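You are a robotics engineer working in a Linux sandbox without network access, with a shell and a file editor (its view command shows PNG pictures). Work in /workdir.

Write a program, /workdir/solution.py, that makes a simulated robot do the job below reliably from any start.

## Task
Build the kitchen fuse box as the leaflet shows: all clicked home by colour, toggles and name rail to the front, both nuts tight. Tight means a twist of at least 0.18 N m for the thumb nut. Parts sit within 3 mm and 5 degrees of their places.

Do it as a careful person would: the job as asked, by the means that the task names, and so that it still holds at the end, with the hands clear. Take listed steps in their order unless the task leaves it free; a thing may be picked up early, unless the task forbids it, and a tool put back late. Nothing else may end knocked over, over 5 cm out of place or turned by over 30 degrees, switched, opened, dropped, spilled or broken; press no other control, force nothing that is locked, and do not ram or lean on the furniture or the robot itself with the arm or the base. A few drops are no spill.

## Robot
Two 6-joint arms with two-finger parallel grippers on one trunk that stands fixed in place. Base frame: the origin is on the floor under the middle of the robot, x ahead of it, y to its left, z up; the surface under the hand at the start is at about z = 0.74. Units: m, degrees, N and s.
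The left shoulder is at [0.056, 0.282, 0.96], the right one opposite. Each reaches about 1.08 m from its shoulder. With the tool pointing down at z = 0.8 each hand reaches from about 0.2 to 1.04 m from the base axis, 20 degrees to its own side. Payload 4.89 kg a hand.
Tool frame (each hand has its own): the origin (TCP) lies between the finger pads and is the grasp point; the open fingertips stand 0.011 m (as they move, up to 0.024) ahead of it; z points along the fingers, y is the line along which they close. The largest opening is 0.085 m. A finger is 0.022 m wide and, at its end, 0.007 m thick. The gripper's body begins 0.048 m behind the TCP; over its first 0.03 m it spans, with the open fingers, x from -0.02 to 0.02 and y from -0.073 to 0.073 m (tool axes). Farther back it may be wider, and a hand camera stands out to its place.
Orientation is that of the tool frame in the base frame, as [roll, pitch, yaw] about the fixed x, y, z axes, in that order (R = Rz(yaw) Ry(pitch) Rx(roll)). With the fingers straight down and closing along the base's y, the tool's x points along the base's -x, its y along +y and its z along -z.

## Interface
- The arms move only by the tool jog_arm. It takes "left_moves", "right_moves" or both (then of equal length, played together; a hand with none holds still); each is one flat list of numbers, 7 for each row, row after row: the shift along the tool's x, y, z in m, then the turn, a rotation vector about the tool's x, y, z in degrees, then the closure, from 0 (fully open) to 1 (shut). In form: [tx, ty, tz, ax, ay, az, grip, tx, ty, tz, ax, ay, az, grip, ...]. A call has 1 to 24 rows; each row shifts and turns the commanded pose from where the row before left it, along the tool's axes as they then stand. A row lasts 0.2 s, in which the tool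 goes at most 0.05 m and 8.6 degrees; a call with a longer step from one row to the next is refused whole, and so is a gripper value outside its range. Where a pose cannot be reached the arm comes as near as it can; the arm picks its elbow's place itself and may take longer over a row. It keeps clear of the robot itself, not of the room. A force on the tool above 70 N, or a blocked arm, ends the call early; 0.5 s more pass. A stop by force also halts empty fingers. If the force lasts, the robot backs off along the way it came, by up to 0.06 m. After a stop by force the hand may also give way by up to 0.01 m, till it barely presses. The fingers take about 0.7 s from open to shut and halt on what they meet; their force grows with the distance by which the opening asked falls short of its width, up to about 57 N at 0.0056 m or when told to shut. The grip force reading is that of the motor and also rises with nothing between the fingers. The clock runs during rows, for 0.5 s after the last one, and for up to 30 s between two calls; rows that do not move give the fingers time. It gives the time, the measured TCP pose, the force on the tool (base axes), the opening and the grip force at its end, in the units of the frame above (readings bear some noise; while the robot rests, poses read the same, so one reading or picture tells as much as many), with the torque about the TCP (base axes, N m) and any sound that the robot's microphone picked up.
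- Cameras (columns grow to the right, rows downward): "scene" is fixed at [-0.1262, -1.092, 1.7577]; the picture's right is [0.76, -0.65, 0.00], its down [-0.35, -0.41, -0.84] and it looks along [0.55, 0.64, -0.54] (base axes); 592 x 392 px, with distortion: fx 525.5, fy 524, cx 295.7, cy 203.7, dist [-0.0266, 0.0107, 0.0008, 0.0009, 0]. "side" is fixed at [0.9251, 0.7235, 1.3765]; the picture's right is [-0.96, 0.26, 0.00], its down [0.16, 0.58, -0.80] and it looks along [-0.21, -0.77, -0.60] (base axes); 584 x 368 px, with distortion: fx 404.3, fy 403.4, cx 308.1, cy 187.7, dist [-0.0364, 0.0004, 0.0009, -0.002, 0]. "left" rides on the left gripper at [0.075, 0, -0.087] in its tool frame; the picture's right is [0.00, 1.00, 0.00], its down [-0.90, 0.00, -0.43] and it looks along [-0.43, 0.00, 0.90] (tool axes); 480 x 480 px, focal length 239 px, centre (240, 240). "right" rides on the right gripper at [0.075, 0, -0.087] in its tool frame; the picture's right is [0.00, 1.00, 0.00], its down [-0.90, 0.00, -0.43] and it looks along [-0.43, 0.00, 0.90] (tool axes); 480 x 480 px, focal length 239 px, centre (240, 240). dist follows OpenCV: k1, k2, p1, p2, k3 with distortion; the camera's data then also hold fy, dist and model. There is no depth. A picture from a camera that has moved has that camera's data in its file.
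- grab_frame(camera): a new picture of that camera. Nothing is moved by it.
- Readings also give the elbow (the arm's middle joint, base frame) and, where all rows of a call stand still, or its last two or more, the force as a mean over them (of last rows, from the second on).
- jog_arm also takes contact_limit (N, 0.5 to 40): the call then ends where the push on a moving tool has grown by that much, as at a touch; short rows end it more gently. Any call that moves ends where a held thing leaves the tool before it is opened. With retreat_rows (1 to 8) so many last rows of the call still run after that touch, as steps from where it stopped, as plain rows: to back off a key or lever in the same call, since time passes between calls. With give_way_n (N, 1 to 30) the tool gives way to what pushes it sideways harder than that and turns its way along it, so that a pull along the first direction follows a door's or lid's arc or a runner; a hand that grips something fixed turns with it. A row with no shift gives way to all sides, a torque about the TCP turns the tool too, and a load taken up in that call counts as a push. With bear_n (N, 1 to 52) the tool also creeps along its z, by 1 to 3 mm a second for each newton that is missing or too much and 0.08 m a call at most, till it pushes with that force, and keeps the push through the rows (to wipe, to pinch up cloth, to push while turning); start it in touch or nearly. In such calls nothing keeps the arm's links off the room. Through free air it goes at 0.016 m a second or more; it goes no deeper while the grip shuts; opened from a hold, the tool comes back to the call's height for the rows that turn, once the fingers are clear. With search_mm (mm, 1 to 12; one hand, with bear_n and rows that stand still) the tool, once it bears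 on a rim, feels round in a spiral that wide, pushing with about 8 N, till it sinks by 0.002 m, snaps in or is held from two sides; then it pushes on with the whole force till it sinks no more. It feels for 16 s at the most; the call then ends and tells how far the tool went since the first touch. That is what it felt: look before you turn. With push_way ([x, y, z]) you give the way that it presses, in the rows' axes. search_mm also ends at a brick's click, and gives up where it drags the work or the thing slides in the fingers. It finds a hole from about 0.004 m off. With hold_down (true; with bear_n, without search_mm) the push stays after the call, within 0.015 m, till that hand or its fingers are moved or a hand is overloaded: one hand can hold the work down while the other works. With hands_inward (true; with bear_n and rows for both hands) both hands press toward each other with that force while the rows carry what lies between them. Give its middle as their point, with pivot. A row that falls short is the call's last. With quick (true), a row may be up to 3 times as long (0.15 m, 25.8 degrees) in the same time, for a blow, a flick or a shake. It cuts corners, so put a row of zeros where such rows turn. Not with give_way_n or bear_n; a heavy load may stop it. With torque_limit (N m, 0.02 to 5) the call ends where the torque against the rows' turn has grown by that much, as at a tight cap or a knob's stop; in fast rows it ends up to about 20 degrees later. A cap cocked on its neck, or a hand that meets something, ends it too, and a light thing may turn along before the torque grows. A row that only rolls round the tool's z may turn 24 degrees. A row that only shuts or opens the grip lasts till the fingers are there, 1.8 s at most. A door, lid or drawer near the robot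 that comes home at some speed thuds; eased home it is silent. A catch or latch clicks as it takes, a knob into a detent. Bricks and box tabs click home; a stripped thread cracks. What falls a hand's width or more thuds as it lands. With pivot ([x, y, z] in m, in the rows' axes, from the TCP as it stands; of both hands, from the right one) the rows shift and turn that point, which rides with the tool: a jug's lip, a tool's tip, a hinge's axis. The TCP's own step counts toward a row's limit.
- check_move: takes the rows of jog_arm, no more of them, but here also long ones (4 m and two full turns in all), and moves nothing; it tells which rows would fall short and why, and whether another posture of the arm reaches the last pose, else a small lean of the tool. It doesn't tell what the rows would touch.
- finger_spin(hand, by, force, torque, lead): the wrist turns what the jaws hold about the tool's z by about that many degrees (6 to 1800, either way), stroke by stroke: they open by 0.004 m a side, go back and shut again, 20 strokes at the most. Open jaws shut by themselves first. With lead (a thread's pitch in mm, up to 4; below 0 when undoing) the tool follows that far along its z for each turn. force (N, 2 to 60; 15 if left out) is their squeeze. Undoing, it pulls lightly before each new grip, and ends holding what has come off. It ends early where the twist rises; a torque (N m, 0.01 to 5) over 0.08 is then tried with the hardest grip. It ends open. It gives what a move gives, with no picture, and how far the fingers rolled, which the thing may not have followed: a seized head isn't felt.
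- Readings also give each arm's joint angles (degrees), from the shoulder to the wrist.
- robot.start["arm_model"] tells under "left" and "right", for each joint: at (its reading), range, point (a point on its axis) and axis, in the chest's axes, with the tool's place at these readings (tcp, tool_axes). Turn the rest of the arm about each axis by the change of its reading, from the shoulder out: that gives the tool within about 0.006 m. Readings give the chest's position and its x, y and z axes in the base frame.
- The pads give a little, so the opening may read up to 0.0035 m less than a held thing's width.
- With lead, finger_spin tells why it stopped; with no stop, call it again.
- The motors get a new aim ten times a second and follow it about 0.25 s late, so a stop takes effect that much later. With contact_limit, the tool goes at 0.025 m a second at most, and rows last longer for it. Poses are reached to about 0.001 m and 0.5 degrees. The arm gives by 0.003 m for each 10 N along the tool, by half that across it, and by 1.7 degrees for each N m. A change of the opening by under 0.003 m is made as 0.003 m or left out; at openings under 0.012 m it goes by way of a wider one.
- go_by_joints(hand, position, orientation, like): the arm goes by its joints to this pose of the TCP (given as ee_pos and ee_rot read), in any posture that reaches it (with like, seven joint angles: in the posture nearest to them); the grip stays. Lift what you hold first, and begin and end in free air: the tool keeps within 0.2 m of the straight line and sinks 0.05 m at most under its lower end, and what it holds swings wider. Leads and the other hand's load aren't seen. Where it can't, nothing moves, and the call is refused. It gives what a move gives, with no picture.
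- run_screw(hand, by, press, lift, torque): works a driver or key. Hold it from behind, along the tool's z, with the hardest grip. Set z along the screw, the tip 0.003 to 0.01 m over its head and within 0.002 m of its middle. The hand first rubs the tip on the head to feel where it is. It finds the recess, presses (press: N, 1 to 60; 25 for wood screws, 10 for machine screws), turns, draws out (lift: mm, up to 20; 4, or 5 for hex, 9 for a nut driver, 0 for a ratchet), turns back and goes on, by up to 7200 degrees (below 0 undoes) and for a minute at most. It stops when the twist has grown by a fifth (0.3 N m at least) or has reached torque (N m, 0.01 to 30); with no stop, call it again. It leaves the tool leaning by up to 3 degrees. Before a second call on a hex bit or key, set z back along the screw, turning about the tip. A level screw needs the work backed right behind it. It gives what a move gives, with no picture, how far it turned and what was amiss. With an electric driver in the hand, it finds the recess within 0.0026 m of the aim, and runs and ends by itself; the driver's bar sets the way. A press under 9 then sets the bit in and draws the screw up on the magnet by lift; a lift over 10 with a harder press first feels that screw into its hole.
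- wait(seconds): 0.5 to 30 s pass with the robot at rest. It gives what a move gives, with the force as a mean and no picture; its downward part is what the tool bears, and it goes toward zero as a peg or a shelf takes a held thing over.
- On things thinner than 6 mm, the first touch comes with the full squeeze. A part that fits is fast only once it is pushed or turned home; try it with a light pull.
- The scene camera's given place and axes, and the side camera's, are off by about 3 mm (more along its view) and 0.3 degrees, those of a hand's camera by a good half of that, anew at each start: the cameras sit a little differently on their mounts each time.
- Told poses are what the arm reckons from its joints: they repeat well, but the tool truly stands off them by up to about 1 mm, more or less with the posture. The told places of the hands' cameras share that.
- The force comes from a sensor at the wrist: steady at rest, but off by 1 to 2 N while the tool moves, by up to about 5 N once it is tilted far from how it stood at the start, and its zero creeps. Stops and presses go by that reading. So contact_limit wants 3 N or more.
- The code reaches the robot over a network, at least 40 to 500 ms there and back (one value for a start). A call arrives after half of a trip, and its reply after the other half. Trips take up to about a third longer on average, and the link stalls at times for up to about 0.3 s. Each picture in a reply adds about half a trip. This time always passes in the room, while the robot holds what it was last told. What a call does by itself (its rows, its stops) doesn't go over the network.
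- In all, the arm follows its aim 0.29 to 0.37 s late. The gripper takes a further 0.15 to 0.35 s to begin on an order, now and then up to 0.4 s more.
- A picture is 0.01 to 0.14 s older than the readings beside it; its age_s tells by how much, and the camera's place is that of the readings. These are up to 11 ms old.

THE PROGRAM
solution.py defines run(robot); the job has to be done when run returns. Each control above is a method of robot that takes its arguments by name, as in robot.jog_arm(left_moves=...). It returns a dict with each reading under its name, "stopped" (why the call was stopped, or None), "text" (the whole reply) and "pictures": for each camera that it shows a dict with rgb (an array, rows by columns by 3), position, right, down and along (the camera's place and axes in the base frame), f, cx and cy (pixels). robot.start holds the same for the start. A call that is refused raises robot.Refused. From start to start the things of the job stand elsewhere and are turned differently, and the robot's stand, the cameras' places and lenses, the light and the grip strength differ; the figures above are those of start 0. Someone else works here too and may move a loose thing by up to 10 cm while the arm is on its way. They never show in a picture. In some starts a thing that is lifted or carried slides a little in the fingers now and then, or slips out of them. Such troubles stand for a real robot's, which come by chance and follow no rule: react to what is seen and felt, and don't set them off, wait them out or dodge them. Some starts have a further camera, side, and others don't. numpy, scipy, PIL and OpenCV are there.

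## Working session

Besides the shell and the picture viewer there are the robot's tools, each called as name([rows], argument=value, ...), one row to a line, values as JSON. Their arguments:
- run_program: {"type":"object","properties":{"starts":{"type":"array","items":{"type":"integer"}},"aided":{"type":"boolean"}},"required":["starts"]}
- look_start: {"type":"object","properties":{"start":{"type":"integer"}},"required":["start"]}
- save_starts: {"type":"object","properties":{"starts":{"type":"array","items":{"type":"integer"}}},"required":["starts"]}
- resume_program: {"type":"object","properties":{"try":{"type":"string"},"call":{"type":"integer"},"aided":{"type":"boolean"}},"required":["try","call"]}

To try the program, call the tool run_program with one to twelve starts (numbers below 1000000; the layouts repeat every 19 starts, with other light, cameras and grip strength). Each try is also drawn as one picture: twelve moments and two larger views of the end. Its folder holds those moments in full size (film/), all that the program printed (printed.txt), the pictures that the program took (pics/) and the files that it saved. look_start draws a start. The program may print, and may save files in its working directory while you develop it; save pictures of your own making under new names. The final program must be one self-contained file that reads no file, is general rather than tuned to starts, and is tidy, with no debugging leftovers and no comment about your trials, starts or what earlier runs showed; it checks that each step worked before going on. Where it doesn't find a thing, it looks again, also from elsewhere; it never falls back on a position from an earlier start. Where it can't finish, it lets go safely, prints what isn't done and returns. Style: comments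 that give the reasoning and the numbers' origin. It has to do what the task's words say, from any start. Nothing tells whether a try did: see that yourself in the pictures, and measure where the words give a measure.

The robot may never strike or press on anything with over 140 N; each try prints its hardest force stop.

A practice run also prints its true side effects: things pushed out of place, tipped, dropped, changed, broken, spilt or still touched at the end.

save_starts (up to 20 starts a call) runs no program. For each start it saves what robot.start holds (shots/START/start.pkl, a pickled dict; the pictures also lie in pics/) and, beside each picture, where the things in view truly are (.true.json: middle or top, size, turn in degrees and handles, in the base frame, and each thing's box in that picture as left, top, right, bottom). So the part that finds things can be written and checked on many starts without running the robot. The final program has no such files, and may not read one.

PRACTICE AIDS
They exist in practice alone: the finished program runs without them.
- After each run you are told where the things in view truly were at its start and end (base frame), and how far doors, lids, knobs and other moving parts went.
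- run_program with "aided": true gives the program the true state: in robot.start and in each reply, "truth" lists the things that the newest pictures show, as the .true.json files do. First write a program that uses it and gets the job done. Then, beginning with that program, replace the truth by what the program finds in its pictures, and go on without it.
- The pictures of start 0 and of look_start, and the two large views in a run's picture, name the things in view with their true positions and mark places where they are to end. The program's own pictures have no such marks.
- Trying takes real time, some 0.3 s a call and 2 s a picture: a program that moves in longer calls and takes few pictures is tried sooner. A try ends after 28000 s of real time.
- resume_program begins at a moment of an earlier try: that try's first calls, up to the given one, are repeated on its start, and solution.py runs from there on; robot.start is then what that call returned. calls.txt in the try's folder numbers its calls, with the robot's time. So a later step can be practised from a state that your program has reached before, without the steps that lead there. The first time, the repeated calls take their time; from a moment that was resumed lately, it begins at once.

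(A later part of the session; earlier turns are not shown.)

```bash
cd /workdir; cat src/e_vision.py
```

```text
# ---------------------------------------------------------------------------------------------------- seeing
# Things are found in two stages: templates of their view from above are run over the picture, then each good
# match is fitted by its edges and judged by how well its edges and colours agree with the picture.

def tint(rgb):
    """Log brightness and two log colour ratios, which do not change with the amount of light."""
    log = np.log(np.maximum(rgb, 0) + 8)
    return np.stack([log.mean(-1), log[..., 0] - log[..., 1], log[..., 2] - log[..., 1]], -1)


def likeness(seen, expected):
    """From 0 to 1, how like an expected tint a seen one is. Shade and glare change hue least and brightness most."""
    size = np.linalg.norm(expected[..., 1:], axis=-1)
    way, change = unit(expected[..., 1:] + 1e-6), seen - expected
    along = (change[..., 1] * way[..., 0] + change[..., 2] * way[..., 1]) / (0.11 + 0.3 * size)
    across = (change[..., 1] * way[..., 1] - change[..., 2] * way[..., 0]) / (0.11 + 0.1 * size)
    return np.exp(-0.5 * (along ** 2 + across ** 2 + (change[..., 0] / 0.42) ** 2))


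def trace(scene, origin, ways):
    """For rays into a scene of (shape, pose): the distance, colour and normal at the first hit, and whose it is."""
    depth, owner = np.full(len(ways), 1e5), np.full(len(ways), -1)
    colour, normal = np.tile(np.array(COLOURS["table"], float), (len(ways), 1)), np.zeros((len(ways), 3))
    for i, (shape, frame) in enumerate(scene):
        start, local = apply(inverse(frame), origin), ways @ frame[:3, :3]
        middle = shape.middle - start
        near = np.flatnonzero(middle @ middle - (local @ middle) ** 2 < shape.radius ** 2)
        if len(near):
            reach, face = shape.cast(start, local[near])
            first = reach < depth[near]
            near, face = near[first], face[first]
            depth[near], owner[near] = reach[first], i
            colour[near], normal[near] = shape.colours[shape.solid_of[face]], shape.normals[face] @ frame[:3, :3].T
    return depth, colour, normal, owner


def shaded(colour, normal):
    """The light comes from above: upright faces show about three quarters as bright."""
    return colour * (0.75 + 0.25 * np.maximum(normal[:, 2:], 0))


class Picture:
    """A hand camera's picture, evened out for light, with the camera's pose and the part that the hand leaves free."""

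    def __init__(self, shot, mount, opening):
        axes = Rotation.from_matrix(np.stack([shot["right"], shot["down"], shot["along"]], 1)).as_matrix()
        self.tool = pose(np.multiply(shot["position"], 1000), axes) @ inverse(CAMERA)
        self.camera = self.tool @ mount
        self.eye = self.camera[:3, 3]
        self.focal, self.centre = shot["f"], np.array([shot["cx"], shot["cy"]]) - 0.5
        self.free = np.ones(shot["rgb"].shape[:2], np.uint8)
        for corners, _ in hand_solids(opening)[:9]:
            cv2.fillConvexPoly(self.free, cv2.convexHull(self.project(apply(self.tool, corners)).astype(np.int32)), 0)
        self.free = cv2.erode(self.free, np.ones((5, 5), np.uint8), borderValue=0)
        # Table, plate, cover and paper are all light grey, and some of them fill a part of every picture.
        rgb = shot["rgb"].astype(np.float32)
        samples = cv2.blur(rgb, (3, 3))[::4, ::4][self.free[::4, ::4] > 0]
        tints = tint(samples)
        pale = np.linalg.norm(tints[:, 1:], axis=1) < 0.3
        pale &= tints[:, 0] > np.percentile(tints[:, 0], 95) - 0.5
        self.rgb = rgb * (np.float32((176, 180, 178)) / np.median(samples[pale] if pale.any() else samples, axis=0))
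        self.smooth = cv2.GaussianBlur(self.rgb, (0, 0), 0.8)

    def project(self, points):
        local = apply(inverse(self.camera), points)
        return self.focal * local[:, :2] / np.maximum(local[:, 2:], 5) + self.centre

    def rays(self, pixels):
        return unit(np.c_[(pixels - self.centre) / self.focal, np.ones(len(pixels))]) @ self.camera[:3, :3].T

    def shows(self, pixels):
        column, row = np.clip(np.round(pixels), 0, np.subtract(self.free.shape[::-1], 1)).astype(int).T
        return self.free[row, column] > 0

    @staticmethod
    def sample(image, pixels):
        pixels = pixels.astype(np.float32)
        return cv2.remap(image, pixels[..., 0], pixels[..., 1], cv2.INTER_CUBIC, borderMode=cv2.BORDER_REPLICATE)

    def crossings(self, points, ways):
        """For points on edges: their pixels, the edges' normals in the picture, and pixels per mm across the edge."""
        pixels = self.project(points)
        along = unit(self.project(points + 0.5 * ways) - pixels)
        normals = np.c_[-along[:, 1], along[:, 0]]
        gain = np.stack([dot(self.project(points + 0.1 * axis) - pixels, normals) for axis in np.eye(3)], 1) / 0.1
        return pixels, normals, gain

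    def steps(self, pixels, normals, contrast, reach):
        """Looks across each edge for steps in colour: where they are, to a fraction of a pixel, and how clear (1 is plain).

        Where a strong contrast is expected, only steps that go the expected way count.
        """
        offsets = np.arange(-reach - 1.5, reach + 1.6, 0.5)
        along = normals[:, ::-1] * (1, -1)
        line = pixels[:, None] + offsets[:, None] * normals[:, None]
        colours = sum(self.sample(self.rgb, line + side * along[:, None]) for side in (-1.5, -0.5, 0.5, 1.5)) / 4
        change = colours[:, 4:] - colours[:, :-4] + colours[:, 3:-1] - colours[:, 1:-3]
        strong = np.linalg.norm(contrast, axis=1, keepdims=True) > 0.45
        slope = np.where(strong, dot(change, unit(contrast)[:, None]), np.linalg.norm(change, axis=2))
        before, peak, after = slope[:, :-2], slope[:, 1:-1], slope[:, 2:]
        place = offsets[3:-3] + 0.25 * np.clip((before - after) / np.minimum(before - 2 * peak + after, -1e-6), -1, 1)
        level = colours[:, 3:-3].mean(2) + 25
        return place, np.where((peak >= before) & (peak > after), np.maximum(peak / level - 0.07, 0) / 0.3, 0)


def most_met(clearness, effects, reach):
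    """Of several trial moves, given by how far each shifts every edge, how well each lands the edges on steps."""
    met = cv2.dilate(clearness.astype(np.float32), np.ones((1, 5)))
    index = np.clip(np.round(2 * (effects + reach)), 0, met.shape[1] - 1).astype(int)
    return met[np.arange(len(met))[:, None], index].mean(0)


def find_mount(shot):
    """The camera's place on the hand, from the light strips on the sides of the open fingers; the nominal one if unclear.

    Each strip lies between a dark pad and a dark finger, so its long edges show on any background. Its rear end
    and the pad's tip show in most lights. A mark is a point, the way of its edge and the way to the lighter side.
    """
    inner, outer, rear = 43.75, 48.85, -26.5
    marks = [((11, side * y, z), Z, side * np.sign(47 - y) * Y) for side in (-1, 1) for y in (inner, outer) for z in range(-24, -6, 2)]
    marks += [((11, side * y, rear), Y, Z) for side in (-1, 1) for y in np.linspace(inner + 1.5, outer - 1.5, 9)]
    marks += [((x, side * OPEN / 2, 11), X, Z) for side in (-1, 1) for x in np.linspace(-6, 6, 9)]
    points, ways, inward = np.array(marks, float).transpose(1, 0, 2)
    picture, mount = Picture(shot, CAMERA, OPEN), CAMERA
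    for reach in (16, 2):
        picture.camera = picture.tool @ mount
        pixels, normals, gain = picture.crossings(apply(picture.tool, points), ways @ picture.tool[:3, :3].T)
        gain = gain @ picture.tool[:3, :3]
        place, clearness = picture.steps(pixels, normals, np.sign(dot(gain, inward))[:, None] * np.ones(3), reach)
        trials = np.array(list(itertools.product(np.linspace(-0.3, 0.3, 21) * reach, repeat=3)))
        shift = trials[most_met(np.tanh(clearness / 2), -gain @ trials.T, reach).argmax()] * (reach > 2)
        for tolerance in (2, 1, 0.5):
            trust = np.tanh(clearness) / (1 + ((place + (gain @ shift)[:, None]) / tolerance) ** 2) ** 2
            misses, weights = place[np.arange(len(place)), trust.argmax(1)], np.sqrt(trust.max(1))
            shift = np.linalg.lstsq(-gain * weights[:, None], misses * weights, rcond=None)[0]
        mount = shifted(mount, shift)
    return mount if weights[:36].mean() > 0.6 and weights[36:].mean() > 0.4 else CAMERA


def outline(picture, shape, frame, scene):
    """The edge points of a shape that should show in the picture, with the contrast expected across each."""
    points, ways = apply(frame, shape.edge_points), shape.edge_ways @ frame[:3, :3].T
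    distance = np.linalg.norm(points - picture.eye, axis=1)
    chosen = np.flatnonzero(picture.shows(picture.project(points)) & (np.abs(dot(ways, points - picture.eye)) < 0.93 * distance))
    chosen = chosen[::len(chosen) // 700 + 1]
    pixels, normals, _ = picture.crossings(points[chosen], ways[chosen])
    sides = np.vstack([pixels + offset * normals for offset in (-0.25, 0.25, -1.5, 1.5)])
    depth, colour, normal, _ = trace([(shape, frame)] + scene, picture.eye, picture.rays(sides))
    depth, colour = depth.reshape(4, -1), np.log(shaded(colour, normal) + 8).reshape(4, -1, 3)
    normal = normal.reshape(4, -1, 3)
    contrast = colour[1] - colour[0]
    real = (np.abs(contrast).max(1) > 0.02) | (dot(normal[0], normal[1]) < 0.85) | (np.abs(depth[0] - depth[1]) > 4)
    alone = (np.abs(colour[2:] - colour[:2]).max((0, 2)) < np.maximum(0.1, 0.4 * np.abs(contrast).max(1)))
    keep = (np.abs(depth[:2].min(0) - distance[chosen]) < 0.012 * distance[chosen]) & real & alone
    return chosen[keep], contrast[keep]


def fit(picture, shape, frame, scene, spread, reach=5, axes=np.eye(3)):
    """Moves a shape till its edges lie on those in the picture.

    spread: how far the given pose may be off, along and about the axes. reach: the same in pixels.
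    """
    moved = np.zeros(6)
    for stage, span in enumerate((reach, 3, 2)):
        if stage < 2:
            chosen, contrast = outline(picture, shape, frame, scene)
        if len(chosen) < 12:
            break
        points, middle = apply(frame, shape.edge_points[chosen]), apply(frame, shape.middle)
        pixels, normals, gain = picture.crossings(points, shape.edge_ways[chosen] @ frame[:3, :3].T)
        place, clearness = picture.steps(pixels, normals, contrast, span)
        clearness = np.tanh(clearness) * np.clip(np.linalg.norm(contrast, axis=1, keepdims=True) / 0.6, 0.3, 1)
        effect = np.c_[gain @ axes, np.radians(np.cross(points - middle, gain) @ axes)]
        # A point is good to about 0.5 pixels, and all points of one edge share an error of about 0.3.
        _, edge, lengths = np.unique(shape.ends[chosen] @ (1, 10000), return_inverse=True, return_counts=True)
        worth = 1 / (0.5 ** 2 + lengths[edge] * 0.3 ** 2)
        expected, each = np.zeros(len(chosen)), np.arange(len(chosen))
        if stage == 0:
            # First the one shift in the picture that meets most steps, so that parallel edges are not mixed up.
            shifts = np.array(list(itertools.product(np.arange(-span, span + 0.1), repeat=2)))
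            votes = most_met(clearness * worth[:, None], normals @ shifts.T, span) * (1 - 0.08 * (shifts ** 2).sum(1) / span ** 2)
            expected = normals @ shifts[votes.argmax()]
        for tolerance in ((2.5, 2, 1.5, 1), (1.5, 1, 0.7), (0.7, 0.5))[stage]:
            trust = clearness / (1 + ((place - expected[:, None]) / tolerance) ** 2) ** 2
            best = trust.argmax(1)
            weights = trust[each, best] * worth
            change = np.linalg.solve(effect.T * weights @ effect + np.diag(np.power(spread, -2.0)),
                                     effect.T @ (weights * place[each, best]) - moved / np.square(spread))
            expected = effect @ change
        moved += change
        frame = shifted(turned(frame, axes @ change[3:], middle), axes @ change[:3])
    return frame


def agreement(picture, shape, frame, scene):
    """How well the picture bears out a pose, from 0 to 1, and which share of the shape it shows."""
    corners = picture.project(apply(frame, shape.corners))
    low, high = np.maximum(corners.min(0), -200), np.minimum(corners.max(0), 700)
    chosen, contrast = outline(picture, shape, frame, scene)
    if len(chosen) < 12:
        return 0.0, 0.0
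    grid = np.stack(np.meshgrid(*np.linspace(low, high, 34).T), -1).reshape(-1, 2)
    depth, colour, normal, owner = trace([(shape, frame)], picture.eye, picture.rays(grid))
    own = np.flatnonzero(owner == 0)
    seen = own[picture.shows(grid[own]) & (trace(scene, picture.eye, picture.rays(grid[own]))[0] > depth[own] - 1)]
    if len(seen) < 12:
        return 0.0, 0.0
    # Each material has its say, so that a toggle or a brass strip on the wrong side tells.
    alike = likeness(tint(picture.sample(picture.smooth, grid[seen][None])[0]), tint(shaded(colour[seen], normal[seen])))
    _, material, counts = np.unique(colour[seen] @ (1, 1e3, 1e6), return_inverse=True, return_counts=True)
    colours = np.exp(np.average(np.log(0.01 + np.bincount(material, alike) / counts), weights=np.sqrt(counts)))
    pixels, normals, _ = picture.crossings(apply(frame, shape.edge_points[chosen]), shape.edge_ways[chosen] @ frame[:3, :3].T)
    place, clearness = picture.steps(pixels, normals, contrast, 2)
    edges = np.average((np.minimum(1, 2 * clearness) * np.exp(-0.5 * (place / 0.8) ** 2)).max(1),
                       weights=np.clip(np.linalg.norm(contrast, axis=1) / 0.6, 0.15, 1))
    agreement.last = edges, colours  #D
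    return edges * np.sqrt(colours), len(seen) / len(own)


CELL, LEVEL, WAYS = 2.5, 5.0, 12  # the template search's steps: mm across, mm up, and edge directions per half turn


def spread_out(points, count):
    """The indices of that many points, each as far as can be from those before it."""
    chosen, distance = [], np.full(len(points), np.inf)
    for _ in range(count):
        chosen.append(distance.argmax())
        distance = np.minimum(distance, np.linalg.norm(points - points[chosen[-1]], axis=1))
    return np.array(chosen)


@functools.lru_cache(maxsize=None)
def template(kind, rest):
    """What shows of a resting part from straight above: 40 edge points with their headings, 40 coloured points."""
    frame, eye = kind.rests[rest], 1e4 * Z
    scene = [(kind.shape, frame)]
    points, ways = apply(frame, kind.shape.edge_points), kind.shape.edge_ways @ frame[:3, :3].T
    sides = [trace(scene, eye, unit(points + s * np.cross(Z, ways) - eye)) for s in (-1.2, 1.2)]
    heights = [np.where(owner == 0, eye[2] - depth, -5) for depth, _, _, owner in sides]
    differ = (np.abs(sides[0][1] - sides[1][1]).max(1) > 35) | (np.minimum(*heights) < 0)
    edges = np.flatnonzero(differ & (np.abs(np.maximum(*heights) - points[:, 2]) < 3) & (np.abs(ways[:, 2]) < 0.8))
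    edges = edges[spread_out(points[edges], 40)]
    grid = np.stack(np.meshgrid(*np.linspace(points.min(0), points.max(0), 42)[1:-1, :2].T, [0]), -1).reshape(-1, 3)
    depth, colour, _, owner = trace(scene, eye, unit(grid - eye))
    grid, colour = (eye + unit(grid - eye) * depth[:, None])[owner == 0], colour[owner == 0]
    materials, material, counts = np.unique(colour, axis=0, return_inverse=True, return_counts=True)
    # Strong colours and small patches get more than their share, as they tell most.
    shares = np.sqrt(counts) * (0.5 + np.linalg.norm(tint(materials)[:, 1:], axis=1))
    faces = [(point, tuple(materials[i])) for i, count in enumerate(np.floor(40 * shares / shares.sum()).astype(int)) if count
             for point in grid[material == i][np.linspace(0, counts[i] - 1, count + 2).astype(int)[1:-1]]]
    return points[edges], np.degrees(np.arctan2(ways[edges, 1], ways[edges, 0])), faces


class Overhead:
    """A picture as seen from straight above, level by level, between two corners in x and y."""

    def __init__(self, picture, low, high, floor):
        self.picture, self.low, self.floor = picture, np.array(low[:2]), floor
        self.size = tuple(int(n) for n in np.subtract(high[:2], low[:2]) // CELL + 1)
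        blur = max(0.5, 0.4 * CELL * picture.focal / abs(picture.eye[2] - floor))
        self.source = np.dstack([tint(cv2.GaussianBlur(picture.rgb, (0, 0), blur)), picture.free])
        self.layers, self.maps = {}, {}

    def layer(self, level):
        """At one height: the tints, what is hidden, and the edges' strength and doubled direction."""
        if level not in self.layers:
            picture = self.picture
            corner = np.array([*self.low, self.floor + level * LEVEL])
            to_camera = picture.camera[:3, :3].T @ np.stack([CELL * X, CELL * Y, corner - picture.eye], 1)
            lens = np.array([[picture.focal, 0, picture.centre[0]], [0, picture.focal, picture.centre[1]], [0, 0, 1]])
            flat = cv2.warpPerspective(self.source, lens @ to_camera, self.size, flags=cv2.INTER_LINEAR | cv2.WARP_INVERSE_MAP)
            ahead = np.add.outer(to_camera[2, 1] * np.arange(self.size[1]), to_camera[2, 0] * np.arange(self.size[0])) + to_camera[2, 2] > 0
            hidden = cv2.erode(flat[..., 3] * ahead, np.ones((3, 3))) < 0.99
            dx, dy = (cv2.Sobel(flat[..., :3], cv2.CV_32F, *order, scale=0.25) for order in ((1, 0), (0, 1)))
            power = dot(dx, dx) + dot(dy, dy) + 1e-6
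            self.layers[level] = flat[..., :3], hidden, np.tanh(power / 0.02), (dot(dy, dy) - dot(dx, dx)) / power, -2 * dot(dx, dy) / power
        return self.layers[level]

    def map(self, level, what):
        """From 0 to 3, how well each cell suits an edge (what: its direction's number) or a face (what: its colour)."""
        if (level, what) not in self.maps:
            tints, hidden, strength, cosine, sine = self.layer(level)
            if isinstance(what, tuple):
                suits = likeness(tints, tint(np.float32(what)))
            else:
                along = np.maximum(np.float32(np.cos(2 * np.pi * what / WAYS)) * cosine + np.float32(np.sin(2 * np.pi * what / WAYS)) * sine, 0)
                suits = cv2.dilate(strength * along ** 2, cv2.getStructuringElement(cv2.MORPH_CROSS, (3, 3)))
            suits = (3.49 * suits + 0.3).astype(np.uint8)
            suits[hidden] = 1
            self.maps[level, what] = np.pad(suits, 70)
        return self.maps[level, what]

    def matches(self, kind, rest, count):
        """The poses at which a resting part's template matches best, each with its score from 0 to 1."""
        points, headings, faces = template(kind, rest)
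        points = np.vstack([points] + [point for point, _ in faces])
        levels = np.round(points[:, 2] / LEVEL).astype(int).tolist()
        step = min(12, np.degrees(2.4 * CELL / np.linalg.norm(points[:, :2], axis=1).max()))
        yaws = [0] if kind.round and not rest else np.arange(0, 360, step)
        width, height = self.size
        best, best_yaw = np.zeros((height, width), np.uint8), np.zeros((height, width), np.uint8)
        for i, yaw in enumerate(yaws):
            cells = (np.round(points @ turn(yaw * Z).T / CELL).astype(int) + 70).tolist()
            whats = (np.round((headings + yaw) * WAYS / 180).astype(int) % WAYS).tolist() + [colour for _, colour in faces]
            total = np.zeros_like(best)
            for (x, y, _), level, what in zip(cells, levels, whats):
                total += self.map(level, what)[y:y + height, x:x + width]
            best_yaw[total > best] = i
            np.maximum(best, total, out=best)
        found = []
        for _ in range(count):
            y, x = np.unravel_index(best.argmax(), best.shape)
            place = (*(self.low + CELL * np.array([x, y])), self.floor)
            found.append((best[y, x] / 3 / len(points), pose(place, turn(yaws[best_yaw[y, x]] * Z)) @ kind.rests[rest]))
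            cv2.circle(best, (int(x), int(y)), int(0.35 * kind.shape.radius / CELL) + 3, 0, -1)
        return found


def rested(picture, kind, frame, scene):
    """A pose moved along the line of sight, which keeps its look, till it stands on what is under it."""
    sunk = 8 if kind is BUSBAR and frame[2, 2] > 0.99 else 0  # its blade is in a slot
    for _ in range(2):
        middle, points = apply(frame, kind.centre), apply(frame, kind.bulk.edge_points)
        above = middle + 1e4 * Z
        ground = above[2] - np.percentile(trace(scene, above, unit(0.6 * points + 0.4 * middle - above))[0], 35)
        rise = np.clip(ground - sunk - points[:, 2].min(), -40, 90)
        frame = shifted(frame, (middle - picture.eye) * rise / (middle - picture.eye)[2])
    return frame


def lookalikes(kind, frame):
    """A pose, and those turned by half a turn that have the same outline but differ in a toggle, rail or strip."""
    middle, frames = apply(frame, kind.shape.middle), [frame]
    for axis in (frame[:3, 2], Z):
        other = turned(frame, 180 * axis, middle)
        if all(apart(known @ twin, other)[1] > 40 for known in frames for twin in kind.twins):
            frames.append(other)
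    return frames


def judged(picture, kind, frame, scene):
    return (*agreement(picture, kind.shape, frame, scene), frame)


def best_of(results):
    return max(results, key=lambda result: result[0])


def fit_lying(picture, kind, frame, scene, reach=5):
    """Fits a part that lies about as posed, either way round. Gives the score, the share seen and the pose.

    It is taken to keep its height and tilt, unless the picture clearly says otherwise.
    """
    spin = 0.01 if kind.round and frame[2, 2] > 0.9 else 8
    result = best_of(judged(picture, kind, fit(picture, kind.shape, start, scene, (8, 8, 0.7, 0.4, 0.4, spin), reach), scene)
                     for start in lookalikes(kind, frame))
    if 0.25 < result[0] < 0.88:
        loose = result[2]
        for _ in range(2):
            loose = fit(picture, kind.shape, loose, scene, (6, 6, 5, 6, 6, spin), 4)
        other = judged(picture, kind, loose, scene)
        if other[0] > result[0] + 0.07:
            return other
    return result


def fit_held(picture, kind, frame, scene):
    """Fits a part between the pads, where it can only slide down and swing. It is taken to have stayed put unless
    the picture clearly says otherwise, as one picture tells little about a move along the line of sight.
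    """
    axes, stiff = picture.tool[:3, :3], np.array((1, 1, 1, 1, 0.1, 0.01) if kind.round else 1)
    result = judged(picture, kind, fit(picture, kind.shape, frame, scene, stiff * (0.6, 0.3, 1, 0.6, 1.5, 0.4), 4, axes), scene)
    pads = apply(picture.tool, 15 * Z)
    starts = [shifted(turned(frame, swing * axes[:, 1], pads), -drop * Z) for swing in (0, -8, 8, -18, 18) for drop in (0, 5, 11)]
    other = best_of(judged(picture, kind, fit(picture, kind.shape, start, scene, stiff * (1.2, 0.3, 3, 0.8, 4, 0.4), 8, axes), scene)
                    for start in starts)
    log('   held %.2f other %.2f moved' % (result[0], other[0]), axes.T @ (result[2] - frame)[:3, 3], axes.T @ (other[2] - frame)[:3, 3], axes.T @ turn_of(other[2] @ inverse(frame)))  #D
    return other if other[0] > 1.15 * result[0] + 0.03 else result
```

```bash
cd /workdir; cat src/g_world.py dev/data.py dev/mock.py dev/wrap.py dev/p1.py dev/b.sh
```

```text
# ---------------------------------------------------------------------------------------------------- what lies where

MAT = 740 - TABLE  # the top of the wiring board, from the table's height as the task gives it
SEEN, SURE = 0.45, 0.62  # scores from which a part counts as found, and as needing no better explanation
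# Till the box is found, the hands stay above everything; while a part is missing, above the tallest part.
EVERYTHING = Shape([box((250, 1500), (-900, 900), (0, MAT + 210), "table")], spacing=500)
ANY_PART = Shape([box((-410, 410), (-390, 215), (TABLE, 85), "table")], spacing=500)
BEHIND = Shape(LEAFLET, spacing=200)


class Part:
    def __init__(self, kind, frame, score):
        self.kind, self.frame, self.score = kind, frame, score


def clash(a, b):
    """Whether two parts would take up the same room."""
    def reaches_into(one, other):
        core = 0.6 * one.kind.bulk.edge_points + 0.4 * one.kind.centre
        return other.kind.bulk.distance(apply(inverse(other.frame) @ one.frame, core)).min() < -1

    near = np.linalg.norm(apply(a.frame, a.kind.shape.middle) - apply(b.frame, b.kind.shape.middle)) < a.kind.shape.radius + b.kind.shape.radius
    return near and (reaches_into(a, b) or reaches_into(b, a))


def level(frame):
    """The level pose on the mat that has the same place and heading."""
    return pose((*frame[:2, 3], MAT), turn(np.degrees(np.arctan2(frame[1, 0], frame[0, 0])) * Z))


class World:
    """What the pictures have told so far: the workplace, the box as far as it is built, and the loose parts."""

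    def __init__(self):
        self.site = None  # the pose of the furniture, which is that of the box when first seen
        self.box = Part(BASE, None, 0)
        self.parts = []
        self.needed = collections.Counter(kind for kind, _ in STEPS)
        self.last_seen = None  # where a part went missing

    def missing(self, score=SEEN):
        return self.needed - collections.Counter(part.kind for part in self.parts if part.score >= score)

    def lose(self, part):
        self.parts.remove(part)
        self.last_seen = apply(part.frame, part.kind.centre)

    def build_in(self, part, place):
        """From now on the part belongs to the box, and helps to tell where that is."""
        solids = self.box.kind.solids + [(apply(place, corners), colour) for corners, colour in part.kind.solids]
        self.box.kind = Kind("box", solids, None, BASE.centre, [])
        self.parts.remove(part)
        self.needed[part.kind] -= 1

    def scene(self, *without):
        return [(WORKPLACE, self.site)] + [(p.kind.shape, p.frame) for p in [self.box] + self.parts if p not in without]

    def obstacles(self, without=None, unknown=False):
        if self.site is None:
            return Obstacles([(EVERYTHING, np.eye(4))])
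        fixed = [WORKPLACE, BEHIND] + [ANY_PART] * unknown
        return Obstacles([(shape, self.site) for shape in fixed] + [(p.kind.bulk, p.frame) for p in [self.box] + self.parts if p is not without])

    def find_box(self, picture):
        """Searches the whole picture for the box."""
        overhead, kind = Overhead(picture, (250, -550), (1250, 550), MAT), self.box.kind
        score, share, frame = best_of(fit_lying(picture, kind, frame, [(WORKPLACE, frame if self.site is None else self.site)])
                                      for _, frame in overhead.matches(kind, 0, 3))
        log('find_box %.2f %.2f' % (score, share), frame[:3, 3])  #D
        if score > SEEN and share > 0.6:
            self.box.frame, self.box.score = level(frame), score

    def follow_box(self, picture):
        """Corrects the box's pose by a picture that shows a part of it. It is loose and may have been nudged."""
        shape, scene = self.box.kind.shape, self.scene(self.box)
        start = level(self.box.frame)
        score, share, frame = judged(picture, self.box.kind, fit(picture, shape, start, scene, (2.5, 2.5, 0.7, 0.15, 0.15, 1), 5), scene)
        if score < 0.5:
            wider = fit(picture, shape, fit(picture, shape, start, scene, (8, 8, 0.5, 0.1, 0.1, 4), 16), scene, (3, 3, 0.7, 0.15, 0.15, 2), 5)
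            other = judged(picture, self.box.kind, wider, scene)
            if other[0] > score + 0.12:
                score, share, frame = other
        log('   box %.2f %.2f' % (score, share), (inverse(self.site) @ frame)[:3, 3], turn_of(inverse(self.site) @ frame))  #D
        if score < 0.25:
            self.box.score = 0
            raise Trouble("the box is not where it was")
        self.box.frame = frame

    def review(self, picture, chosen):
        """Corrects the pose of the chosen part, and looks anew for any part that is not where it was."""
        for part in list(self.parts):
            scene = self.scene(part)
            if np.linalg.norm(part.frame[:3, 3] - chosen.frame[:3, 3]) < 130:
                score, share, frame = judged(picture, part.kind, part.frame, scene)
                if part is chosen or (share > 0.7 and score < 0.3):
                    score, share, frame = fit_lying(picture, part.kind, part.frame, scene, 7)
                    log('   review', part.kind.name, '%.2f %.2f' % (score, share), (frame - part.frame)[:3, 3], turn_of(frame @ inverse(part.frame)))  #D
                    if score < (0.38 if part is chosen else 0.3):
                        self.lose(part)
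                    else:
                        part.frame, part.score = frame, max(score, part.score)
        if self.missing():
            self.search(picture)

    def search(self, picture, thorough=False):
        """Looks for the parts that are missing or in doubt; thoroughly, also in every way that they may have fallen."""
        doubtful = [part for part in self.parts if part.score < SURE]
        scene, wanted = self.scene(*doubtful), self.missing(SURE)
        self.parts = [part for part in self.parts if part not in doubtful]
        corners, found = apply(self.site, [(-450, -430, 0), (450, 300, 0)]), []
        for floor in (0, 28, 70) if thorough else (0,):
            overhead = Overhead(picture, corners.min(0), corners.max(0), MAT + floor)
            for kind in wanted:
                for rest, lying in enumerate(kind.rests):
                    # Left to themselves, parts stand upright or lie on their steadiest side.
                    if not thorough and rest > {SWITCH: 2, NEUTRAL_BAR: 1, EARTH_BAR: 1}.get(kind, 0):
                        break
                    for match, frame in overhead.matches(kind, rest, self.needed[kind] + 2):
                        if match > 0.55:
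                            found.append((match, Part(kind, frame, 0)))
        tries = collections.Counter()
        for _, part in sorted(found, key=lambda item: -item[0]):
            part.frame = rested(picture, part.kind, part.frame, scene)
            if tries[part.kind] < (12 if thorough else 5) and not any(clash(part, other) for other in self.parts):
                tries[part.kind] += 1
                part.score, share, part.frame = fit_lying(picture, part.kind, part.frame, scene)
                part.score *= min(1, 0.3 + share) * (share > 0.5)
        # The best explanations come first, and each of the others has to hold with those in the scene.
        for part in sorted(doubtful + [part for _, part in found], key=lambda part: -part.score):
            if part.score >= SEEN and self.missing()[part.kind] and not any(clash(part, other) for other in [self.box] + self.parts):
                if part in doubtful or min(agreement(picture, part.kind.shape, part.frame, self.scene())) > 0.42:
                    self.parts.append(part)
                    if part not in doubtful: log('   found', part.kind.name, '%.2f' % part.score, apply(inverse(self.site) @ part.frame, part.kind.shape.middle), 'up', part.frame[2, :3])  #D
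import glob,json,pickle,cv2,numpy as np,os,re
from mock import truth_of
BOX={int(k):v for k,v in json.load(open('/workdir/dev/box.json')).items()}
def shot(f):
    f=os.path.splitext(f)[0]; d=json.load(open(f+'.json')); d={k:(np.array(v) if isinstance(v,list) else v) for k,v in d.items()}
    d['rgb']=cv2.imread(f+'.png')[...,::-1].copy(); d['side']='left' if f.endswith('left') else 'right'; d['file']=f; return d
def shots(run): return [shot(f) for f in sorted(glob.glob(f'/workdir/runs/{run}/pics/*.png')) if re.search('left|right',os.path.basename(f))]
SURVEYS=sorted(int(d.split('start')[1]) for d in glob.glob('/workdir/runs/007_*'))
def sheet(ims,cols,scale=1,name='/workdir/tmp/v.png'):
    ims=[cv2.resize(np.ascontiguousarray(i),None,fx=scale,fy=scale,interpolation=cv2.INTER_AREA if scale<1 else cv2.INTER_CUBIC) for i in ims]
    h=max(i.shape[0] for i in ims); w=max(i.shape[1] for i in ims); out=np.zeros((h*-(-len(ims)//cols),w*cols,3),np.uint8)
    for k,i in enumerate(ims): out[k//cols*h:k//cols*h+i.shape[0],k%cols*w:k%cols*w+i.shape[1]]=i
    cv2.imwrite(name,out[...,::-1])
def load(pattern='[a-z]_*.py'):
    g={'log':lambda *a:None,'__name__':'builtins'}
    for f in sorted(glob.glob('/workdir/src/'+pattern)): exec(compile(open(f).read(),f,'exec'),g)
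    return g
"""Kinematic stand-in for the robot: no physics, blank pictures."""
import pickle,json,numpy as np
from scipy.spatial.transform import Rotation as R_
def truth_of(start):
    import glob
    out={}
    for f in glob.glob(f'/workdir/shots/{start}/pics/*.true.json'):
        d=json.load(open(f)); d=d if isinstance(d,list) else d.get('things',d)
        for t in d: out[(t['name'],tuple(np.round(t['centre'],2)))]=t
    return list(out.values())
class Mock:
    class Refused(Exception): pass
    def __init__(s,start):
        s.start=pickle.load(open(f'/workdir/shots/{start}/start.pkl','rb')); s.start['truth']=truth_of(start); s.t=0; s.calls=0
        s.T={h:(np.array(s.start[h+'_ee_pos']),R_.from_euler('xyz',s.start[h+'_ee_rot'],degrees=True).as_matrix()) for h in('left','right')}
        s.w={'left':.085,'right':.085}
    def reply(s):
        r=dict(stopped=None,text='',t=s.t,truth=s.start['truth'])
        for h,(p,R) in s.T.items():
            r.update({h+'_ee_pos':p.round(4).tolist(),h+'_ee_rot':R_.from_matrix(R).as_euler('xyz',degrees=True).round(1).tolist(),h+'_contact_force':[0,0,0],h+'_moment':[0,0,0],h+'_opening':s.w[h]})
        return r
    def jog_arm(s,**k):
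        s.calls+=1
        for h in s.T:
            rows=np.reshape(k.get(h+'_moves',[]),(-1,7)); assert len(rows)<=24
            for r in rows:
                assert np.linalg.norm(r[:3])<=.05 and (np.linalg.norm(r[3:6])<=8.6 or not r[:5].any() and abs(r[5])<=24) and 0<=r[6]<=1,r
                p,R=s.T[h]; s.T[h]=(p+R@r[:3],R@R_.from_rotvec(r[3:6],degrees=True).as_matrix()); s.w[h]=.085*(1-r[6]); s.t+=.2
        s.t+=.8
        return s.reply()
    def grab_frame(s,camera):
        r=dict(text='',stopped=None,truth=s.start['truth']); r['pictures']={camera:s.start['pictures'][camera]}; s.t+=.4; return r


# ---- dev logging
import time as _time, traceback as _tb
np.set_printoptions(precision=2, suppress=True, linewidth=200)
_S = dict(t=0, calls=0, truth=None, pics=2, out=None)
def log(*a):
    if _S['out'] is None: _S['out'] = open('log.txt', 'w')
    print('%6.1f c%d' % (_S['t'], _S['calls']), *[round(float(x), 2) if isinstance(x, (float, np.floating)) else x for x in a], file=_S['out'], flush=True)
_NAMES = {'cover': 'fuse box cover', 'yellow breaker': 'hob breaker', 'blue breaker': 'appliance breaker', 'grey breaker': 'socket breaker', 'red breaker': 'light breaker', 'busbar': 'comb busbar'}
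def note(job, picture):
    import pickle
    arm = job.arm; w = job.world
    st = dict(side=arm.side, mount=arm.mount, opening=arm.opening, site=w.site, box=w.box.frame, done=job.done, load=arm.load and arm.load.kind.name, hold=arm.hold,
              parts=[(p.kind.name, p.frame) for p in w.parts], truth=_S['truth'], t=_S['t'], pic=_S['pics'], tool=picture.tool)
    with open('notes.pkl', 'ab') as f: pickle.dump(st, f)
    msg = ''
    if arm.load is not None and _S['truth']:
        k = arm.load.kind; mid = apply(arm.load.frame, k.shape.middle)
        c = [t for t in _S['truth'] if t['name'] == _NAMES.get(k.name, k.name)]
        if c:
            t = min(c, key=lambda t: np.linalg.norm(np.array(t['centre']) * 1000 - mid))
            msg = ('true-est', arm.tool[:3, :3].T @ (np.array(t['centre']) * 1000 - mid), 'tilt', t['tilt'])
    log('  pic', _S['pics'], arm.side, *msg)
class _Spy:
    def __init__(s, r): s.r = r; s.start = r.start; s.Refused = r.Refused
    def __getattr__(s, n):
        def f(**k):
            r = getattr(s.r, n)(**k); _S['calls'] += 1
            if 't' in r: _S['t'] = r['t']
            if n == 'grab_frame': _S['truth'] = r.get('truth'); _S['pics'] += 1
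            if r.get('stopped') and 'changed by as much' not in r['stopped']: log('  STOP', r['stopped'])
            if 'heard' in r.get('text', '') and 'snap' not in r['text']: log('  HEARD', [l for l in r['text'].splitlines() if 'heard' in l])
            return r
        return f
_run = run
def run(robot):
    try: _run(_Spy(robot))
    except Exception: log(_tb.format_exc()); print(_tb.format_exc()[-500:])
    log('END cpu', _time.process_time())
# planner over all layouts, kinematic only
from v2 import *
g=load('[a-h]_*.py'); globals().update(g)
g['log']=lambda *a: print(*a) if V else None
from mock import Mock
KIND={'fuse box cover':COVER,'earth leakage switch':SWITCH,'hob breaker':BREAKERS['yellow'],'appliance breaker':BREAKERS['blue'],'socket breaker':BREAKERS['grey'],'light breaker':BREAKERS['red'],'neutral bar':NEUTRAL_BAR,'earth bar':EARTH_BAR,'comb busbar':BUSBAR,'thumb nut':NUT}
V=len(sys.argv)>2
def setup(L,flip):
    m=Mock(L); job=Job(m); w=job.world; w.site=w.box.frame=pose((*BOX[L],MAT),turn(-90*Z)); w.box.score=1; seen=[]
    for t in truth_of(L):
        if t['name'] not in KIND: continue
        k=KIND[t['name']]; c=np.array(t['centre'])*1000
        if any(np.linalg.norm(c-s)<5 for s in seen): continue
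        seen.append(c)
        if t['tilt']<30: f=pose(rotation=turn(t['yaw']*Z))
        else:
            r=k.rests[1]; long=r[:3,1] if k is SWITCH else r[:3,0]
            f=pose(rotation=turn((t['yaw']+(90 if k is SWITCH else 0)+180*flip-np.degrees(np.arctan2(long[1],long[0])))*Z)@r[:3,:3])
        f=shifted(f,c-apply(f,k.shape.middle)); low=apply(f,k.shape.corners)[:,2].min()
        if k is not BUSBAR: f=shifted(f,((MAT if low>745 else MAT+TABLE)-low)*Z)
        w.parts.append(Part(k,f,1))
    return m,job
if __name__=='__main__':
 for L in map(int,sys.argv[1].split(',')):
  for flip in(0,1):
    m,job=setup(L,flip); w=job.world; out=[]; t0=time.time()
    job.park(); job.arm=job.arms[1]
    try:
      for kind,place in STEPS:
        o=''
        for n in range(4):
            mv=job.plan(kind,pose(place),0); job.use(mv.arm); arm=job.arm; part=mv.part
            o+=f"{arm.side[0].upper()}{lean_of(part.frame@mv.grasp):.0f}/{lean_of(mv.target@mv.grasp):.0f}({mv.cost:.0f})"
            job.travel(backed(part.frame@mv.grasp,STANDOFF),mv.opening); arm.line(part.frame@mv.grasp); arm.set_opening(mv.width); arm.load,arm.hold,arm.width=part,inverse(mv.grasp),mv.width
            arm.line(shifted(arm.tool,35*Z)); job.travel(shifted(mv.target,mv.target[:3,:3]@kind.entry[0]*0+w.site[:3,:3]@kind.entry[0] if mv.seats else 30*Z)@mv.grasp); arm.line(mv.target@mv.grasp); job.let_go(mv.release); part.frame=mv.target
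            if mv.seats: w.build_in(part,pose(place)); break
        else: o+='FAIL'
        out.append(o)
    except Exception as e: out.append('EXC '+repr(e))
    print(L,flip,'t=%.0f cpu=%.0f'%(m.t,time.time()-t0),' '.join(out),flush=True)
#!/bin/bash
# b.sh extra-files... : all of src + extras -> solution.py
cd /workdir; cat src/*.py "$@" > solution.py
```

```bash
cd /workdir; cat src/h_job.py
```

```text
# ---------------------------------------------------------------------------------------------------- the job

PARK = np.array((430, -620, 1090))  # for the right hand: beside the table, out of the other arm's way
SET_DOWN = [(x, -225, TABLE) for x in (0, -150, 150)]  # the bare table in front of the board, in the box's frame
# Where to look for parts, in the box's frame: the first four views cover the board, the rest also the table.
LOOKOUTS = [(270, -10), (60, 110), (0, -130), (-250, -10), (-270, 110), (270, 110), (-200, -250), (200, -250), (0, 0)]


class Job:
    def __init__(self, robot):
        self.robot, self.world = robot, World()
        self.arms = [Arm(robot, side) for side in ("left", "right")]
        self.arm = self.arms[0]  # the one at work; the other is parked
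        self.done = 0  # how many of the steps

    # ------------------------------------------------------------ getting about and looking

    def travel(self, goal, opening=None):
        load = self.arm.load
        self.arm.travel(goal, self.world.obstacles(load, load is None and bool(self.world.missing())), MAT, opening)

    def park(self):
        self.travel(pose(PARK * mirror(self.arm.side), DOWN), OPEN)

    def use(self, arm):
        if arm is not self.arm:
            self.park()
            self.arm = arm

    def picture(self, shot=None):
        """A picture of the working hand's camera. Its first clear one with open fingers tells where that sits."""
        arm = self.arm
        shot = shot or self.robot.grab_frame(camera=arm.side)["pictures"][arm.side]
        if arm.mount is CAMERA and arm.opening > OPEN - 1:
            arm.mount = find_mount(shot)
        picture = Picture(shot, arm.mount, arm.opening)
        arm.locate(picture.tool)
        note(self, picture)  #D
        return picture

    def look_at(self, target, distance, way=-Z):
        """A picture of a point from about that far and along about that way; None if no hand can get there."""
        obstacles = self.world.obstacles(unknown=True)
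        views = [(*view_of(arm, obstacles, np.array(target, float), distance, way), arm) for arm in self.arms]
        _, tool, arm = min(views, key=lambda view: view[0] + (0 if view[2] is self.arm else 90))
        if tool is None:
            return None
        self.use(arm)
        self.travel(tool, OPEN)
        return self.picture()

    def find_box(self):
        world = self.world
        targets = [(690, 0), (820, 0), (560, 0), (700, 220), (700, -220)]
        for x, y in targets if world.site is None else [world.box.frame[:2, 3]] + targets:
            picture = self.look_at((x, y, MAT), 480 if world.site is None else 380)
            if picture is not None:
                world.find_box(picture)
            if world.box.score:
                if world.site is None:
                    world.site = world.box.frame
                return
        raise GiveUp("the box cannot be found")

    def find_parts(self):
        """Looks from one place after another till every part that is still needed is known."""
        world = self.world
        views = [(apply(world.site, (x, y, 0)), 300, -Z, False) for x, y in LOOKOUTS[:4]] if world.last_seen is None else []
        slants = [unit((x, y, -2.2)) for x, y in ((1, 0), (0, 1), (0, -1))]
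        if world.last_seen is not None:
            views += [((*world.last_seen[:2], MAT + 20), 290, way, True) for way in [-Z] + slants[1:]]
        views += [(apply(world.site, (x, y, 0)), 280, way, True) for way in (-Z, slants[0]) for x, y in LOOKOUTS]
        for target, distance, way, thorough in views:
            if not world.missing(SEEN if thorough else SURE):
                if thorough:
                    break
                continue
            picture = self.look_at(target, distance, way)
            if picture is not None:
                world.search(picture)
                if thorough and world.missing():
                    world.search(picture, True)
        if world.missing():
            raise GiveUp("the %s cannot be found" % next(iter(world.missing())).name)

    # ------------------------------------------------------------ moving a part

    def plan(self, kind, place, unrest):
        """The next move for a step: straight to the place if a grasp allows it, else to a better start."""
        world = self.world

        def cheapest(targets, seats):
            moves = [best_move(self.arms, self.arm, part, targets(part), world.obstacles(part), seats, unrest)
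                     for part in world.parts if part.kind is kind]
            return min((move for move in moves if move), key=lambda move: move.cost, default=None)

        def set_down(part, rests):
            """Poses on the bare table; the farther a rest is from upright, the more moves it will take yet."""
            others = [p.frame[:2, 3] for p in world.parts if p is not part]
            spots = [s for s in apply(world.site, SET_DOWN) if all(np.linalg.norm(s[:2] - other) > 120 for other in others)]
            return [(pose(spot, turn(yaw * Z)) @ rest, 0.04 * np.linalg.norm(spot - part.frame[:3, 3]) + 60 * (1 - rest[2, 2]))
                    for spot in spots for yaw in range(0, 360, 30) for rest in rests]

        lying = kind.rests[kind is BUSBAR:]  # the busbar stands upright only in its rest
        move = (cheapest(lambda part: [(world.box.frame @ place @ twin, 0) for twin in kind.twins if twin[2, 2] > 0], True)
                or cheapest(lambda part: set_down(part, lying[:1]), False) or cheapest(lambda part: set_down(part, lying), False))
        if move is None:
            raise GiveUp("no hand can get at the %s" % kind.name)
        log(' plan', kind.name, move.arm.side, 'seat' if move.seats else 'put', move.facts, 'lean %.0f %.0f' % (lean_of(move.part.frame @ move.grasp), lean_of(move.target @ move.grasp)), 'w', move.width, move.opening, move.release, 'tip', apply(move.grasp, reach_of_tips(move.width) * Z))  #D
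        return move

    def feel_way(self, goal, what):
        """Goes straight to a pose, slowly and ready to stop at a touch. One stop may be the sensor's noise."""
        for _ in range(2):
            if not self.arm.line(goal, contact_limit=6) or apart(self.arm.tool, goal)[0] < 3:
                return
            log('   touch', apart(self.arm.tool, goal)[0], self.arm.force)  #D
        raise Trouble("something is in the way " + what)

    def pick(self, move):
        self.use(move.arm)
        arm, part, planned = self.arm, move.part, move.part.frame
        self.travel(backed(planned @ move.grasp, STANDOFF), move.opening)
        self.world.review(self.picture(), part)
        distance, angle = apart(planned, part.frame)
        if part not in self.world.parts or distance > 6 or angle > 7:
            raise Trouble("the %s is not as it was seen" % part.kind.name)
        goal = part.frame @ move.grasp
        if distance > 1.5 or angle > 2:
            arm.line(backed(goal, STANDOFF - 15))
        self.feel_way(goal, "of the fingers")
        log('   at', arm.tool[:3, :3].T @ (arm.tool - goal)[:3, 3])  #D
        arm.set_opening(0)
        log('   shut', arm.opening, arm.force)  #D
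        if not move.width - 3.8 < arm.opening < move.width + 2.5:
            raise Trouble("the fingers have missed the %s" % part.kind.name)
        # Shutting has centred the part between the pads and set it square to them.
        hold = inverse(arm.tool) @ part.frame
        pads, across = apply(inverse(move.grasp), (0, 0, 0)), hold[:3, :3] @ move.grasp[:3, 1]
        hold = turned(hold, np.degrees(np.cross(across, Y)), 15 * Z)
        arm.load, arm.width = part, move.width
        arm.hold = shifted(hold, -apply(hold, move.grasp[:3, 3])[1] * Y)
        self.origin = part.frame
        self.picture()  #D
        if arm.line(shifted(arm.tool, 35 * Z), step=12):
            raise Trouble("the %s cannot be lifted" % part.kind.name)

    def check_hold(self, picture):
        """Corrects the load's pose in the fingers. Returns whether it has slid."""
        arm, part = self.arm, self.arm.load
        score, _, frame = fit_held(picture, part.kind, part.frame, self.world.scene(part))
        distance, angle = apart(part.frame, frame)
        arm.hold, part.frame = inverse(arm.tool) @ frame, frame
        if score < 0.2:
            raise Trouble("the %s does not sit in the fingers as it did" % part.kind.name)
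        return distance > 2.5 or angle > 4

    def let_go(self, opening):
        self.arm.load = None
        self.arm.set_opening(opening)
        self.arm.line(backed(self.arm.tool, STANDOFF), step=21)

    def put(self, target, opening):
        """Sets the load down on the table or the board."""
        arm, part = self.arm, self.arm.load
        self.travel(shifted(target, 30 * Z) @ inverse(arm.hold))
        with contextlib.suppress(Trouble):
            if self.check_hold(self.picture()):
                self.travel(shifted(target, 30 * Z) @ inverse(arm.hold))
        for _ in range(2):
            arm.line(shifted(target, -6 * Z) @ inverse(arm.hold), contact_limit=4)
            if part.frame[2, 3] < target[2, 3] + 3:
                break
        log('   put', (part.frame - target)[:3, 3], arm.force)  #D
        self.let_go(opening)
        part.frame = pose((*part.frame[:2, 3], target[2, 3]), target[:3, :3])

    def press(self, forces, unloaded):
        """Pushes straight down, harder step by step till a click is heard, and takes the push off again.

        The arm gives by 0.53 mm a newton along the tool; across it, 0.2 mm a newton keep side forces small.
        """
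        arm, start, ordered = self.arm, self.arm.tool, np.zeros(3)
        for force in forces:
            if arm.clicked():
                break
            lack, along = force * Z - (arm.force - unloaded), arm.tool[:3, 2]
            step = -0.2 * lack - 0.33 * along * (along @ lack)
            if arm.shift(step):
                raise Trouble("the push was stopped")
            ordered += step
            log('   press', force, arm.force - unloaded, (arm.tool - start)[:3, 3], arm.heard)  #D
        arm.shift((arm.tool - start)[:3, 3] - ordered, step=9)
        log('   eased', arm.force - unloaded, (arm.tool - start)[:3, 3])  #D

    def seat(self, move, place):
        """Brings the load into its place, with a look at both of them before each stretch of the way."""
        arm, world, part, kind = self.arm, self.world, move.part, move.part.kind
        spot = inverse(self.planned_box) @ move.target

        def tool_at(offset):
            return world.box.frame @ shifted(spot, offset) @ inverse(arm.hold)

        def gap():
            return (inverse(world.box.frame) @ part.frame)[2, 3] - spot[2, 3]

        def aim(offset):
            picture = self.picture()
            world.follow_box(picture)
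            if self.check_hold(picture):
                joints = joints_for(arm.side, tool_at(0))
                if not in_range(joints, 0.5) or room_at(world.obstacles(part), *posture(arm.side, joints), hand_points(round(arm.opening))) < 0.5:
                    raise Trouble("the %s has slid too far in the fingers" % kind.name)
                self.feel_way(tool_at(offset), "of the " + kind.name)

        self.travel(tool_at(kind.entry[0]))
        aim(kind.entry[0])
        for offset in kind.entry[1:]:
            self.feel_way(tool_at(offset), "of the " + kind.name)
        hover = kind.entry[-1]
        for nudge in ((0, 0, 0), (0, 0, 0), (1, 1, 0), (-1, -1, 0)):
            aim(hover)
            for _ in range(2):
                if np.linalg.norm((tool_at(hover + nudge) - arm.tool)[:2, 3]) > 0.4:
                    arm.line(tool_at(hover + nudge))
                    log('   off', (inverse(world.box.frame) @ part.frame - spot)[:3, 3])  #D
            arm.rest()
            unloaded, arm.heard = arm.force, ""
            arm.line(tool_at(np.add(nudge, -4 * Z)), contact_limit=4)
            log('   contact', (inverse(world.box.frame) @ part.frame - spot)[:3, 3], arm.force - unloaded)  #D
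            if gap() > kind.caught:
                why = arm.rest(bear_n=9, search_mm=3, push_way=(-arm.tool[2, :3]).tolist())
                log('   searched', (inverse(world.box.frame) @ part.frame - spot)[:3, 3], why)  #D
            if gap() < kind.caught and self.make_fast(kind, gap, unloaded):
                break
            if arm.line(tool_at(hover), contact_limit=12):
                raise Trouble("the %s is jammed" % kind.name)
        else:
            raise Trouble("the %s does not go into its place" % kind.name)
        if kind is NUT:
            self.screw_down(gap)
        self.let_go(move.release)
        self.picture()  #D
        if kind is COVER:
            place = self.check_cover(part, place)
        world.build_in(part, place)

    def make_fast(self, kind, gap, unloaded):
        """Pushes a part home that is caught in its place. Returns whether that has worked."""
        arm = self.arm
        if kind is NUT:
            return True
        if kind is COVER:  # it has no catch and only has to sit on the plate
            self.press((6, 12), unloaded)
            return gap() < 2.5
        self.press((14, 26, 37, 47, 56, 58), unloaded)  # the task gives 5 to 45 N for such fits
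        # Unheard, it counts as home only if it withstands a light pull.
        return arm.clicked() or (gap() < 1.5 and bool(arm.shift(6 * Z, contact_limit=3.5)) and gap() < 2)

    def check_cover(self, part, place):
        """The cover's true pose on the box, as its holes leave it some play."""
        world, picture = self.world, self.picture()
        world.follow_box(picture)
        score, _, part.frame = fit_lying(picture, COVER, world.box.frame @ place, world.scene(part))
        found = inverse(world.box.frame) @ part.frame
        log('   cover %.2f' % score, (found - place)[:3, 3], turn_of(found))  #D
        distance, angle = apart(found, place)
        if distance > 4 or angle > 3:
            raise Trouble("the cover does not sit right")
        return shifted(place, (found - place)[:3, 3] * (1, 1, 0))

    def screw_down(self, gap):
        arm, nut = self.arm, self.arm.load
        sense = np.sign(joints_for(arm.side, arm.tool @ pose(rotation=turn(Z)))[5] - joints_for(arm.side, arm.tool)[5])
        axis, height, arm.load = apply(nut.frame, NUT.centre), gap(), None
        loose = 1 - 36 / OPEN
        arm.set_opening(36)
        upright = turned(arm.tool, np.degrees(np.cross(arm.tool[:3, 2], -Z)), axis)
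        arm.line(pose((*axis[:2], nut.frame[2, 3] + 7 + reach_of_tips(27)), upright[:3, :3]))
        log('   nut', height, arm.tool[:3, 3] - axis)  #D
        turned_by = 0
        for stroke in range(14):
            back = -168 - sense * joints_for(arm.side, arm.tool)[5]
            count = int(-back / 23.9) + 1
            arm.send([[0, 0, 0, 0, 0, 0, loose]] + [[0, 0, 0, 0, 0, back / count, loose]] * count + [[0, 0, 0, 0, 0, 0, 1]])
            arm.closure = 1
            log('   regrip', arm.opening, arm.force, arm.torque, arm.tool[:3, 3] - axis)  #D
            before = joints_for(arm.side, arm.tool)[5]
            rate = 23.9 if turned_by < 6 * 360 else 7
            stopped = arm.send([[0, 0, rate / 360, 0, 0, rate, 1]] * int(335 / rate), torque_limit=0.1)
            turned_by += sense * (joints_for(arm.side, arm.tool)[5] - before)
            log('   stroke', turned_by, stopped, arm.force, arm.torque, arm.tool[:3, 3] - axis, arm.heard)  #D
            self.picture()  #D
            if stopped:
                for i in range(25):
                    arm.send([[0, 0, 0, 0, 0, 2, 1]])
                    log('   tighten', joints_for(arm.side, arm.tool)[5], arm.torque, arm.heard)  #D
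                    if arm.torque[2] > 0.3 or abs(joints_for(arm.side, arm.tool)[5]) > 172:
                        break
                if arm.torque[2] > 0.3:
                    return
        raise Trouble("the nut does not get tight")

    # ------------------------------------------------------------ the steps

    def recover(self, trouble):
        """Leaves the hand empty and clear of things after a try that has failed."""
        arm, part = self.arm, self.arm.load
        if isinstance(trouble, Slipped):
            arm.load = None
            self.world.lose(part)
            arm.line(shifted(arm.tool, 40 * Z), step=20)
        elif part is not None:
            try:
                self.put(self.origin, arm.width + 8)
            except Trouble as further:
                if isinstance(further, Slipped):
                    return self.recover(further)
                raise GiveUp("the %s cannot be put down: %s" % (part.kind.name, further)) from None
        else:
            self.let_go(min(OPEN, arm.opening + 8)) if arm.closure == 1 else arm.line(backed(arm.tool, 30), step=15)

    def build(self):
        for arm in self.arms:
            self.arm = arm
            self.picture(self.robot.start["pictures"][arm.side])
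            if arm is self.arms[0]:
                self.park()
        for kind, place in STEPS:
            failures = 0
            log('STEP', kind.name)  #D
            for _ in range(14):
                try:
                    if not self.world.box.score:
                        self.find_box()
                    if self.world.missing():
                        self.find_parts()
                    self.planned_box = self.world.box.frame
                    move = self.plan(kind, pose(place), 6 * failures)
                    self.pick(move)
                    if move.seats:
                        self.seat(move, pose(place))
                        break
                    self.put(move.target, move.release)
                except Trouble as trouble:
                    print("Trying again:", trouble)
                    log('TROUBLE', trouble)  #D
                    failures += 1
                    self.recover(trouble)
            else:
                raise GiveUp("the %s could not be fitted" % kind.name)
            self.done += 1
        self.park()


def run(robot):
    job = Job(robot)
    try:
        job.build()
        print("The fuse box is built.")
    except GiveUp as reason:
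        print("Not done: %s. Still to fit: %s." % (reason, ", ".join(kind.name for kind, _ in STEPS[job.done:])))
```

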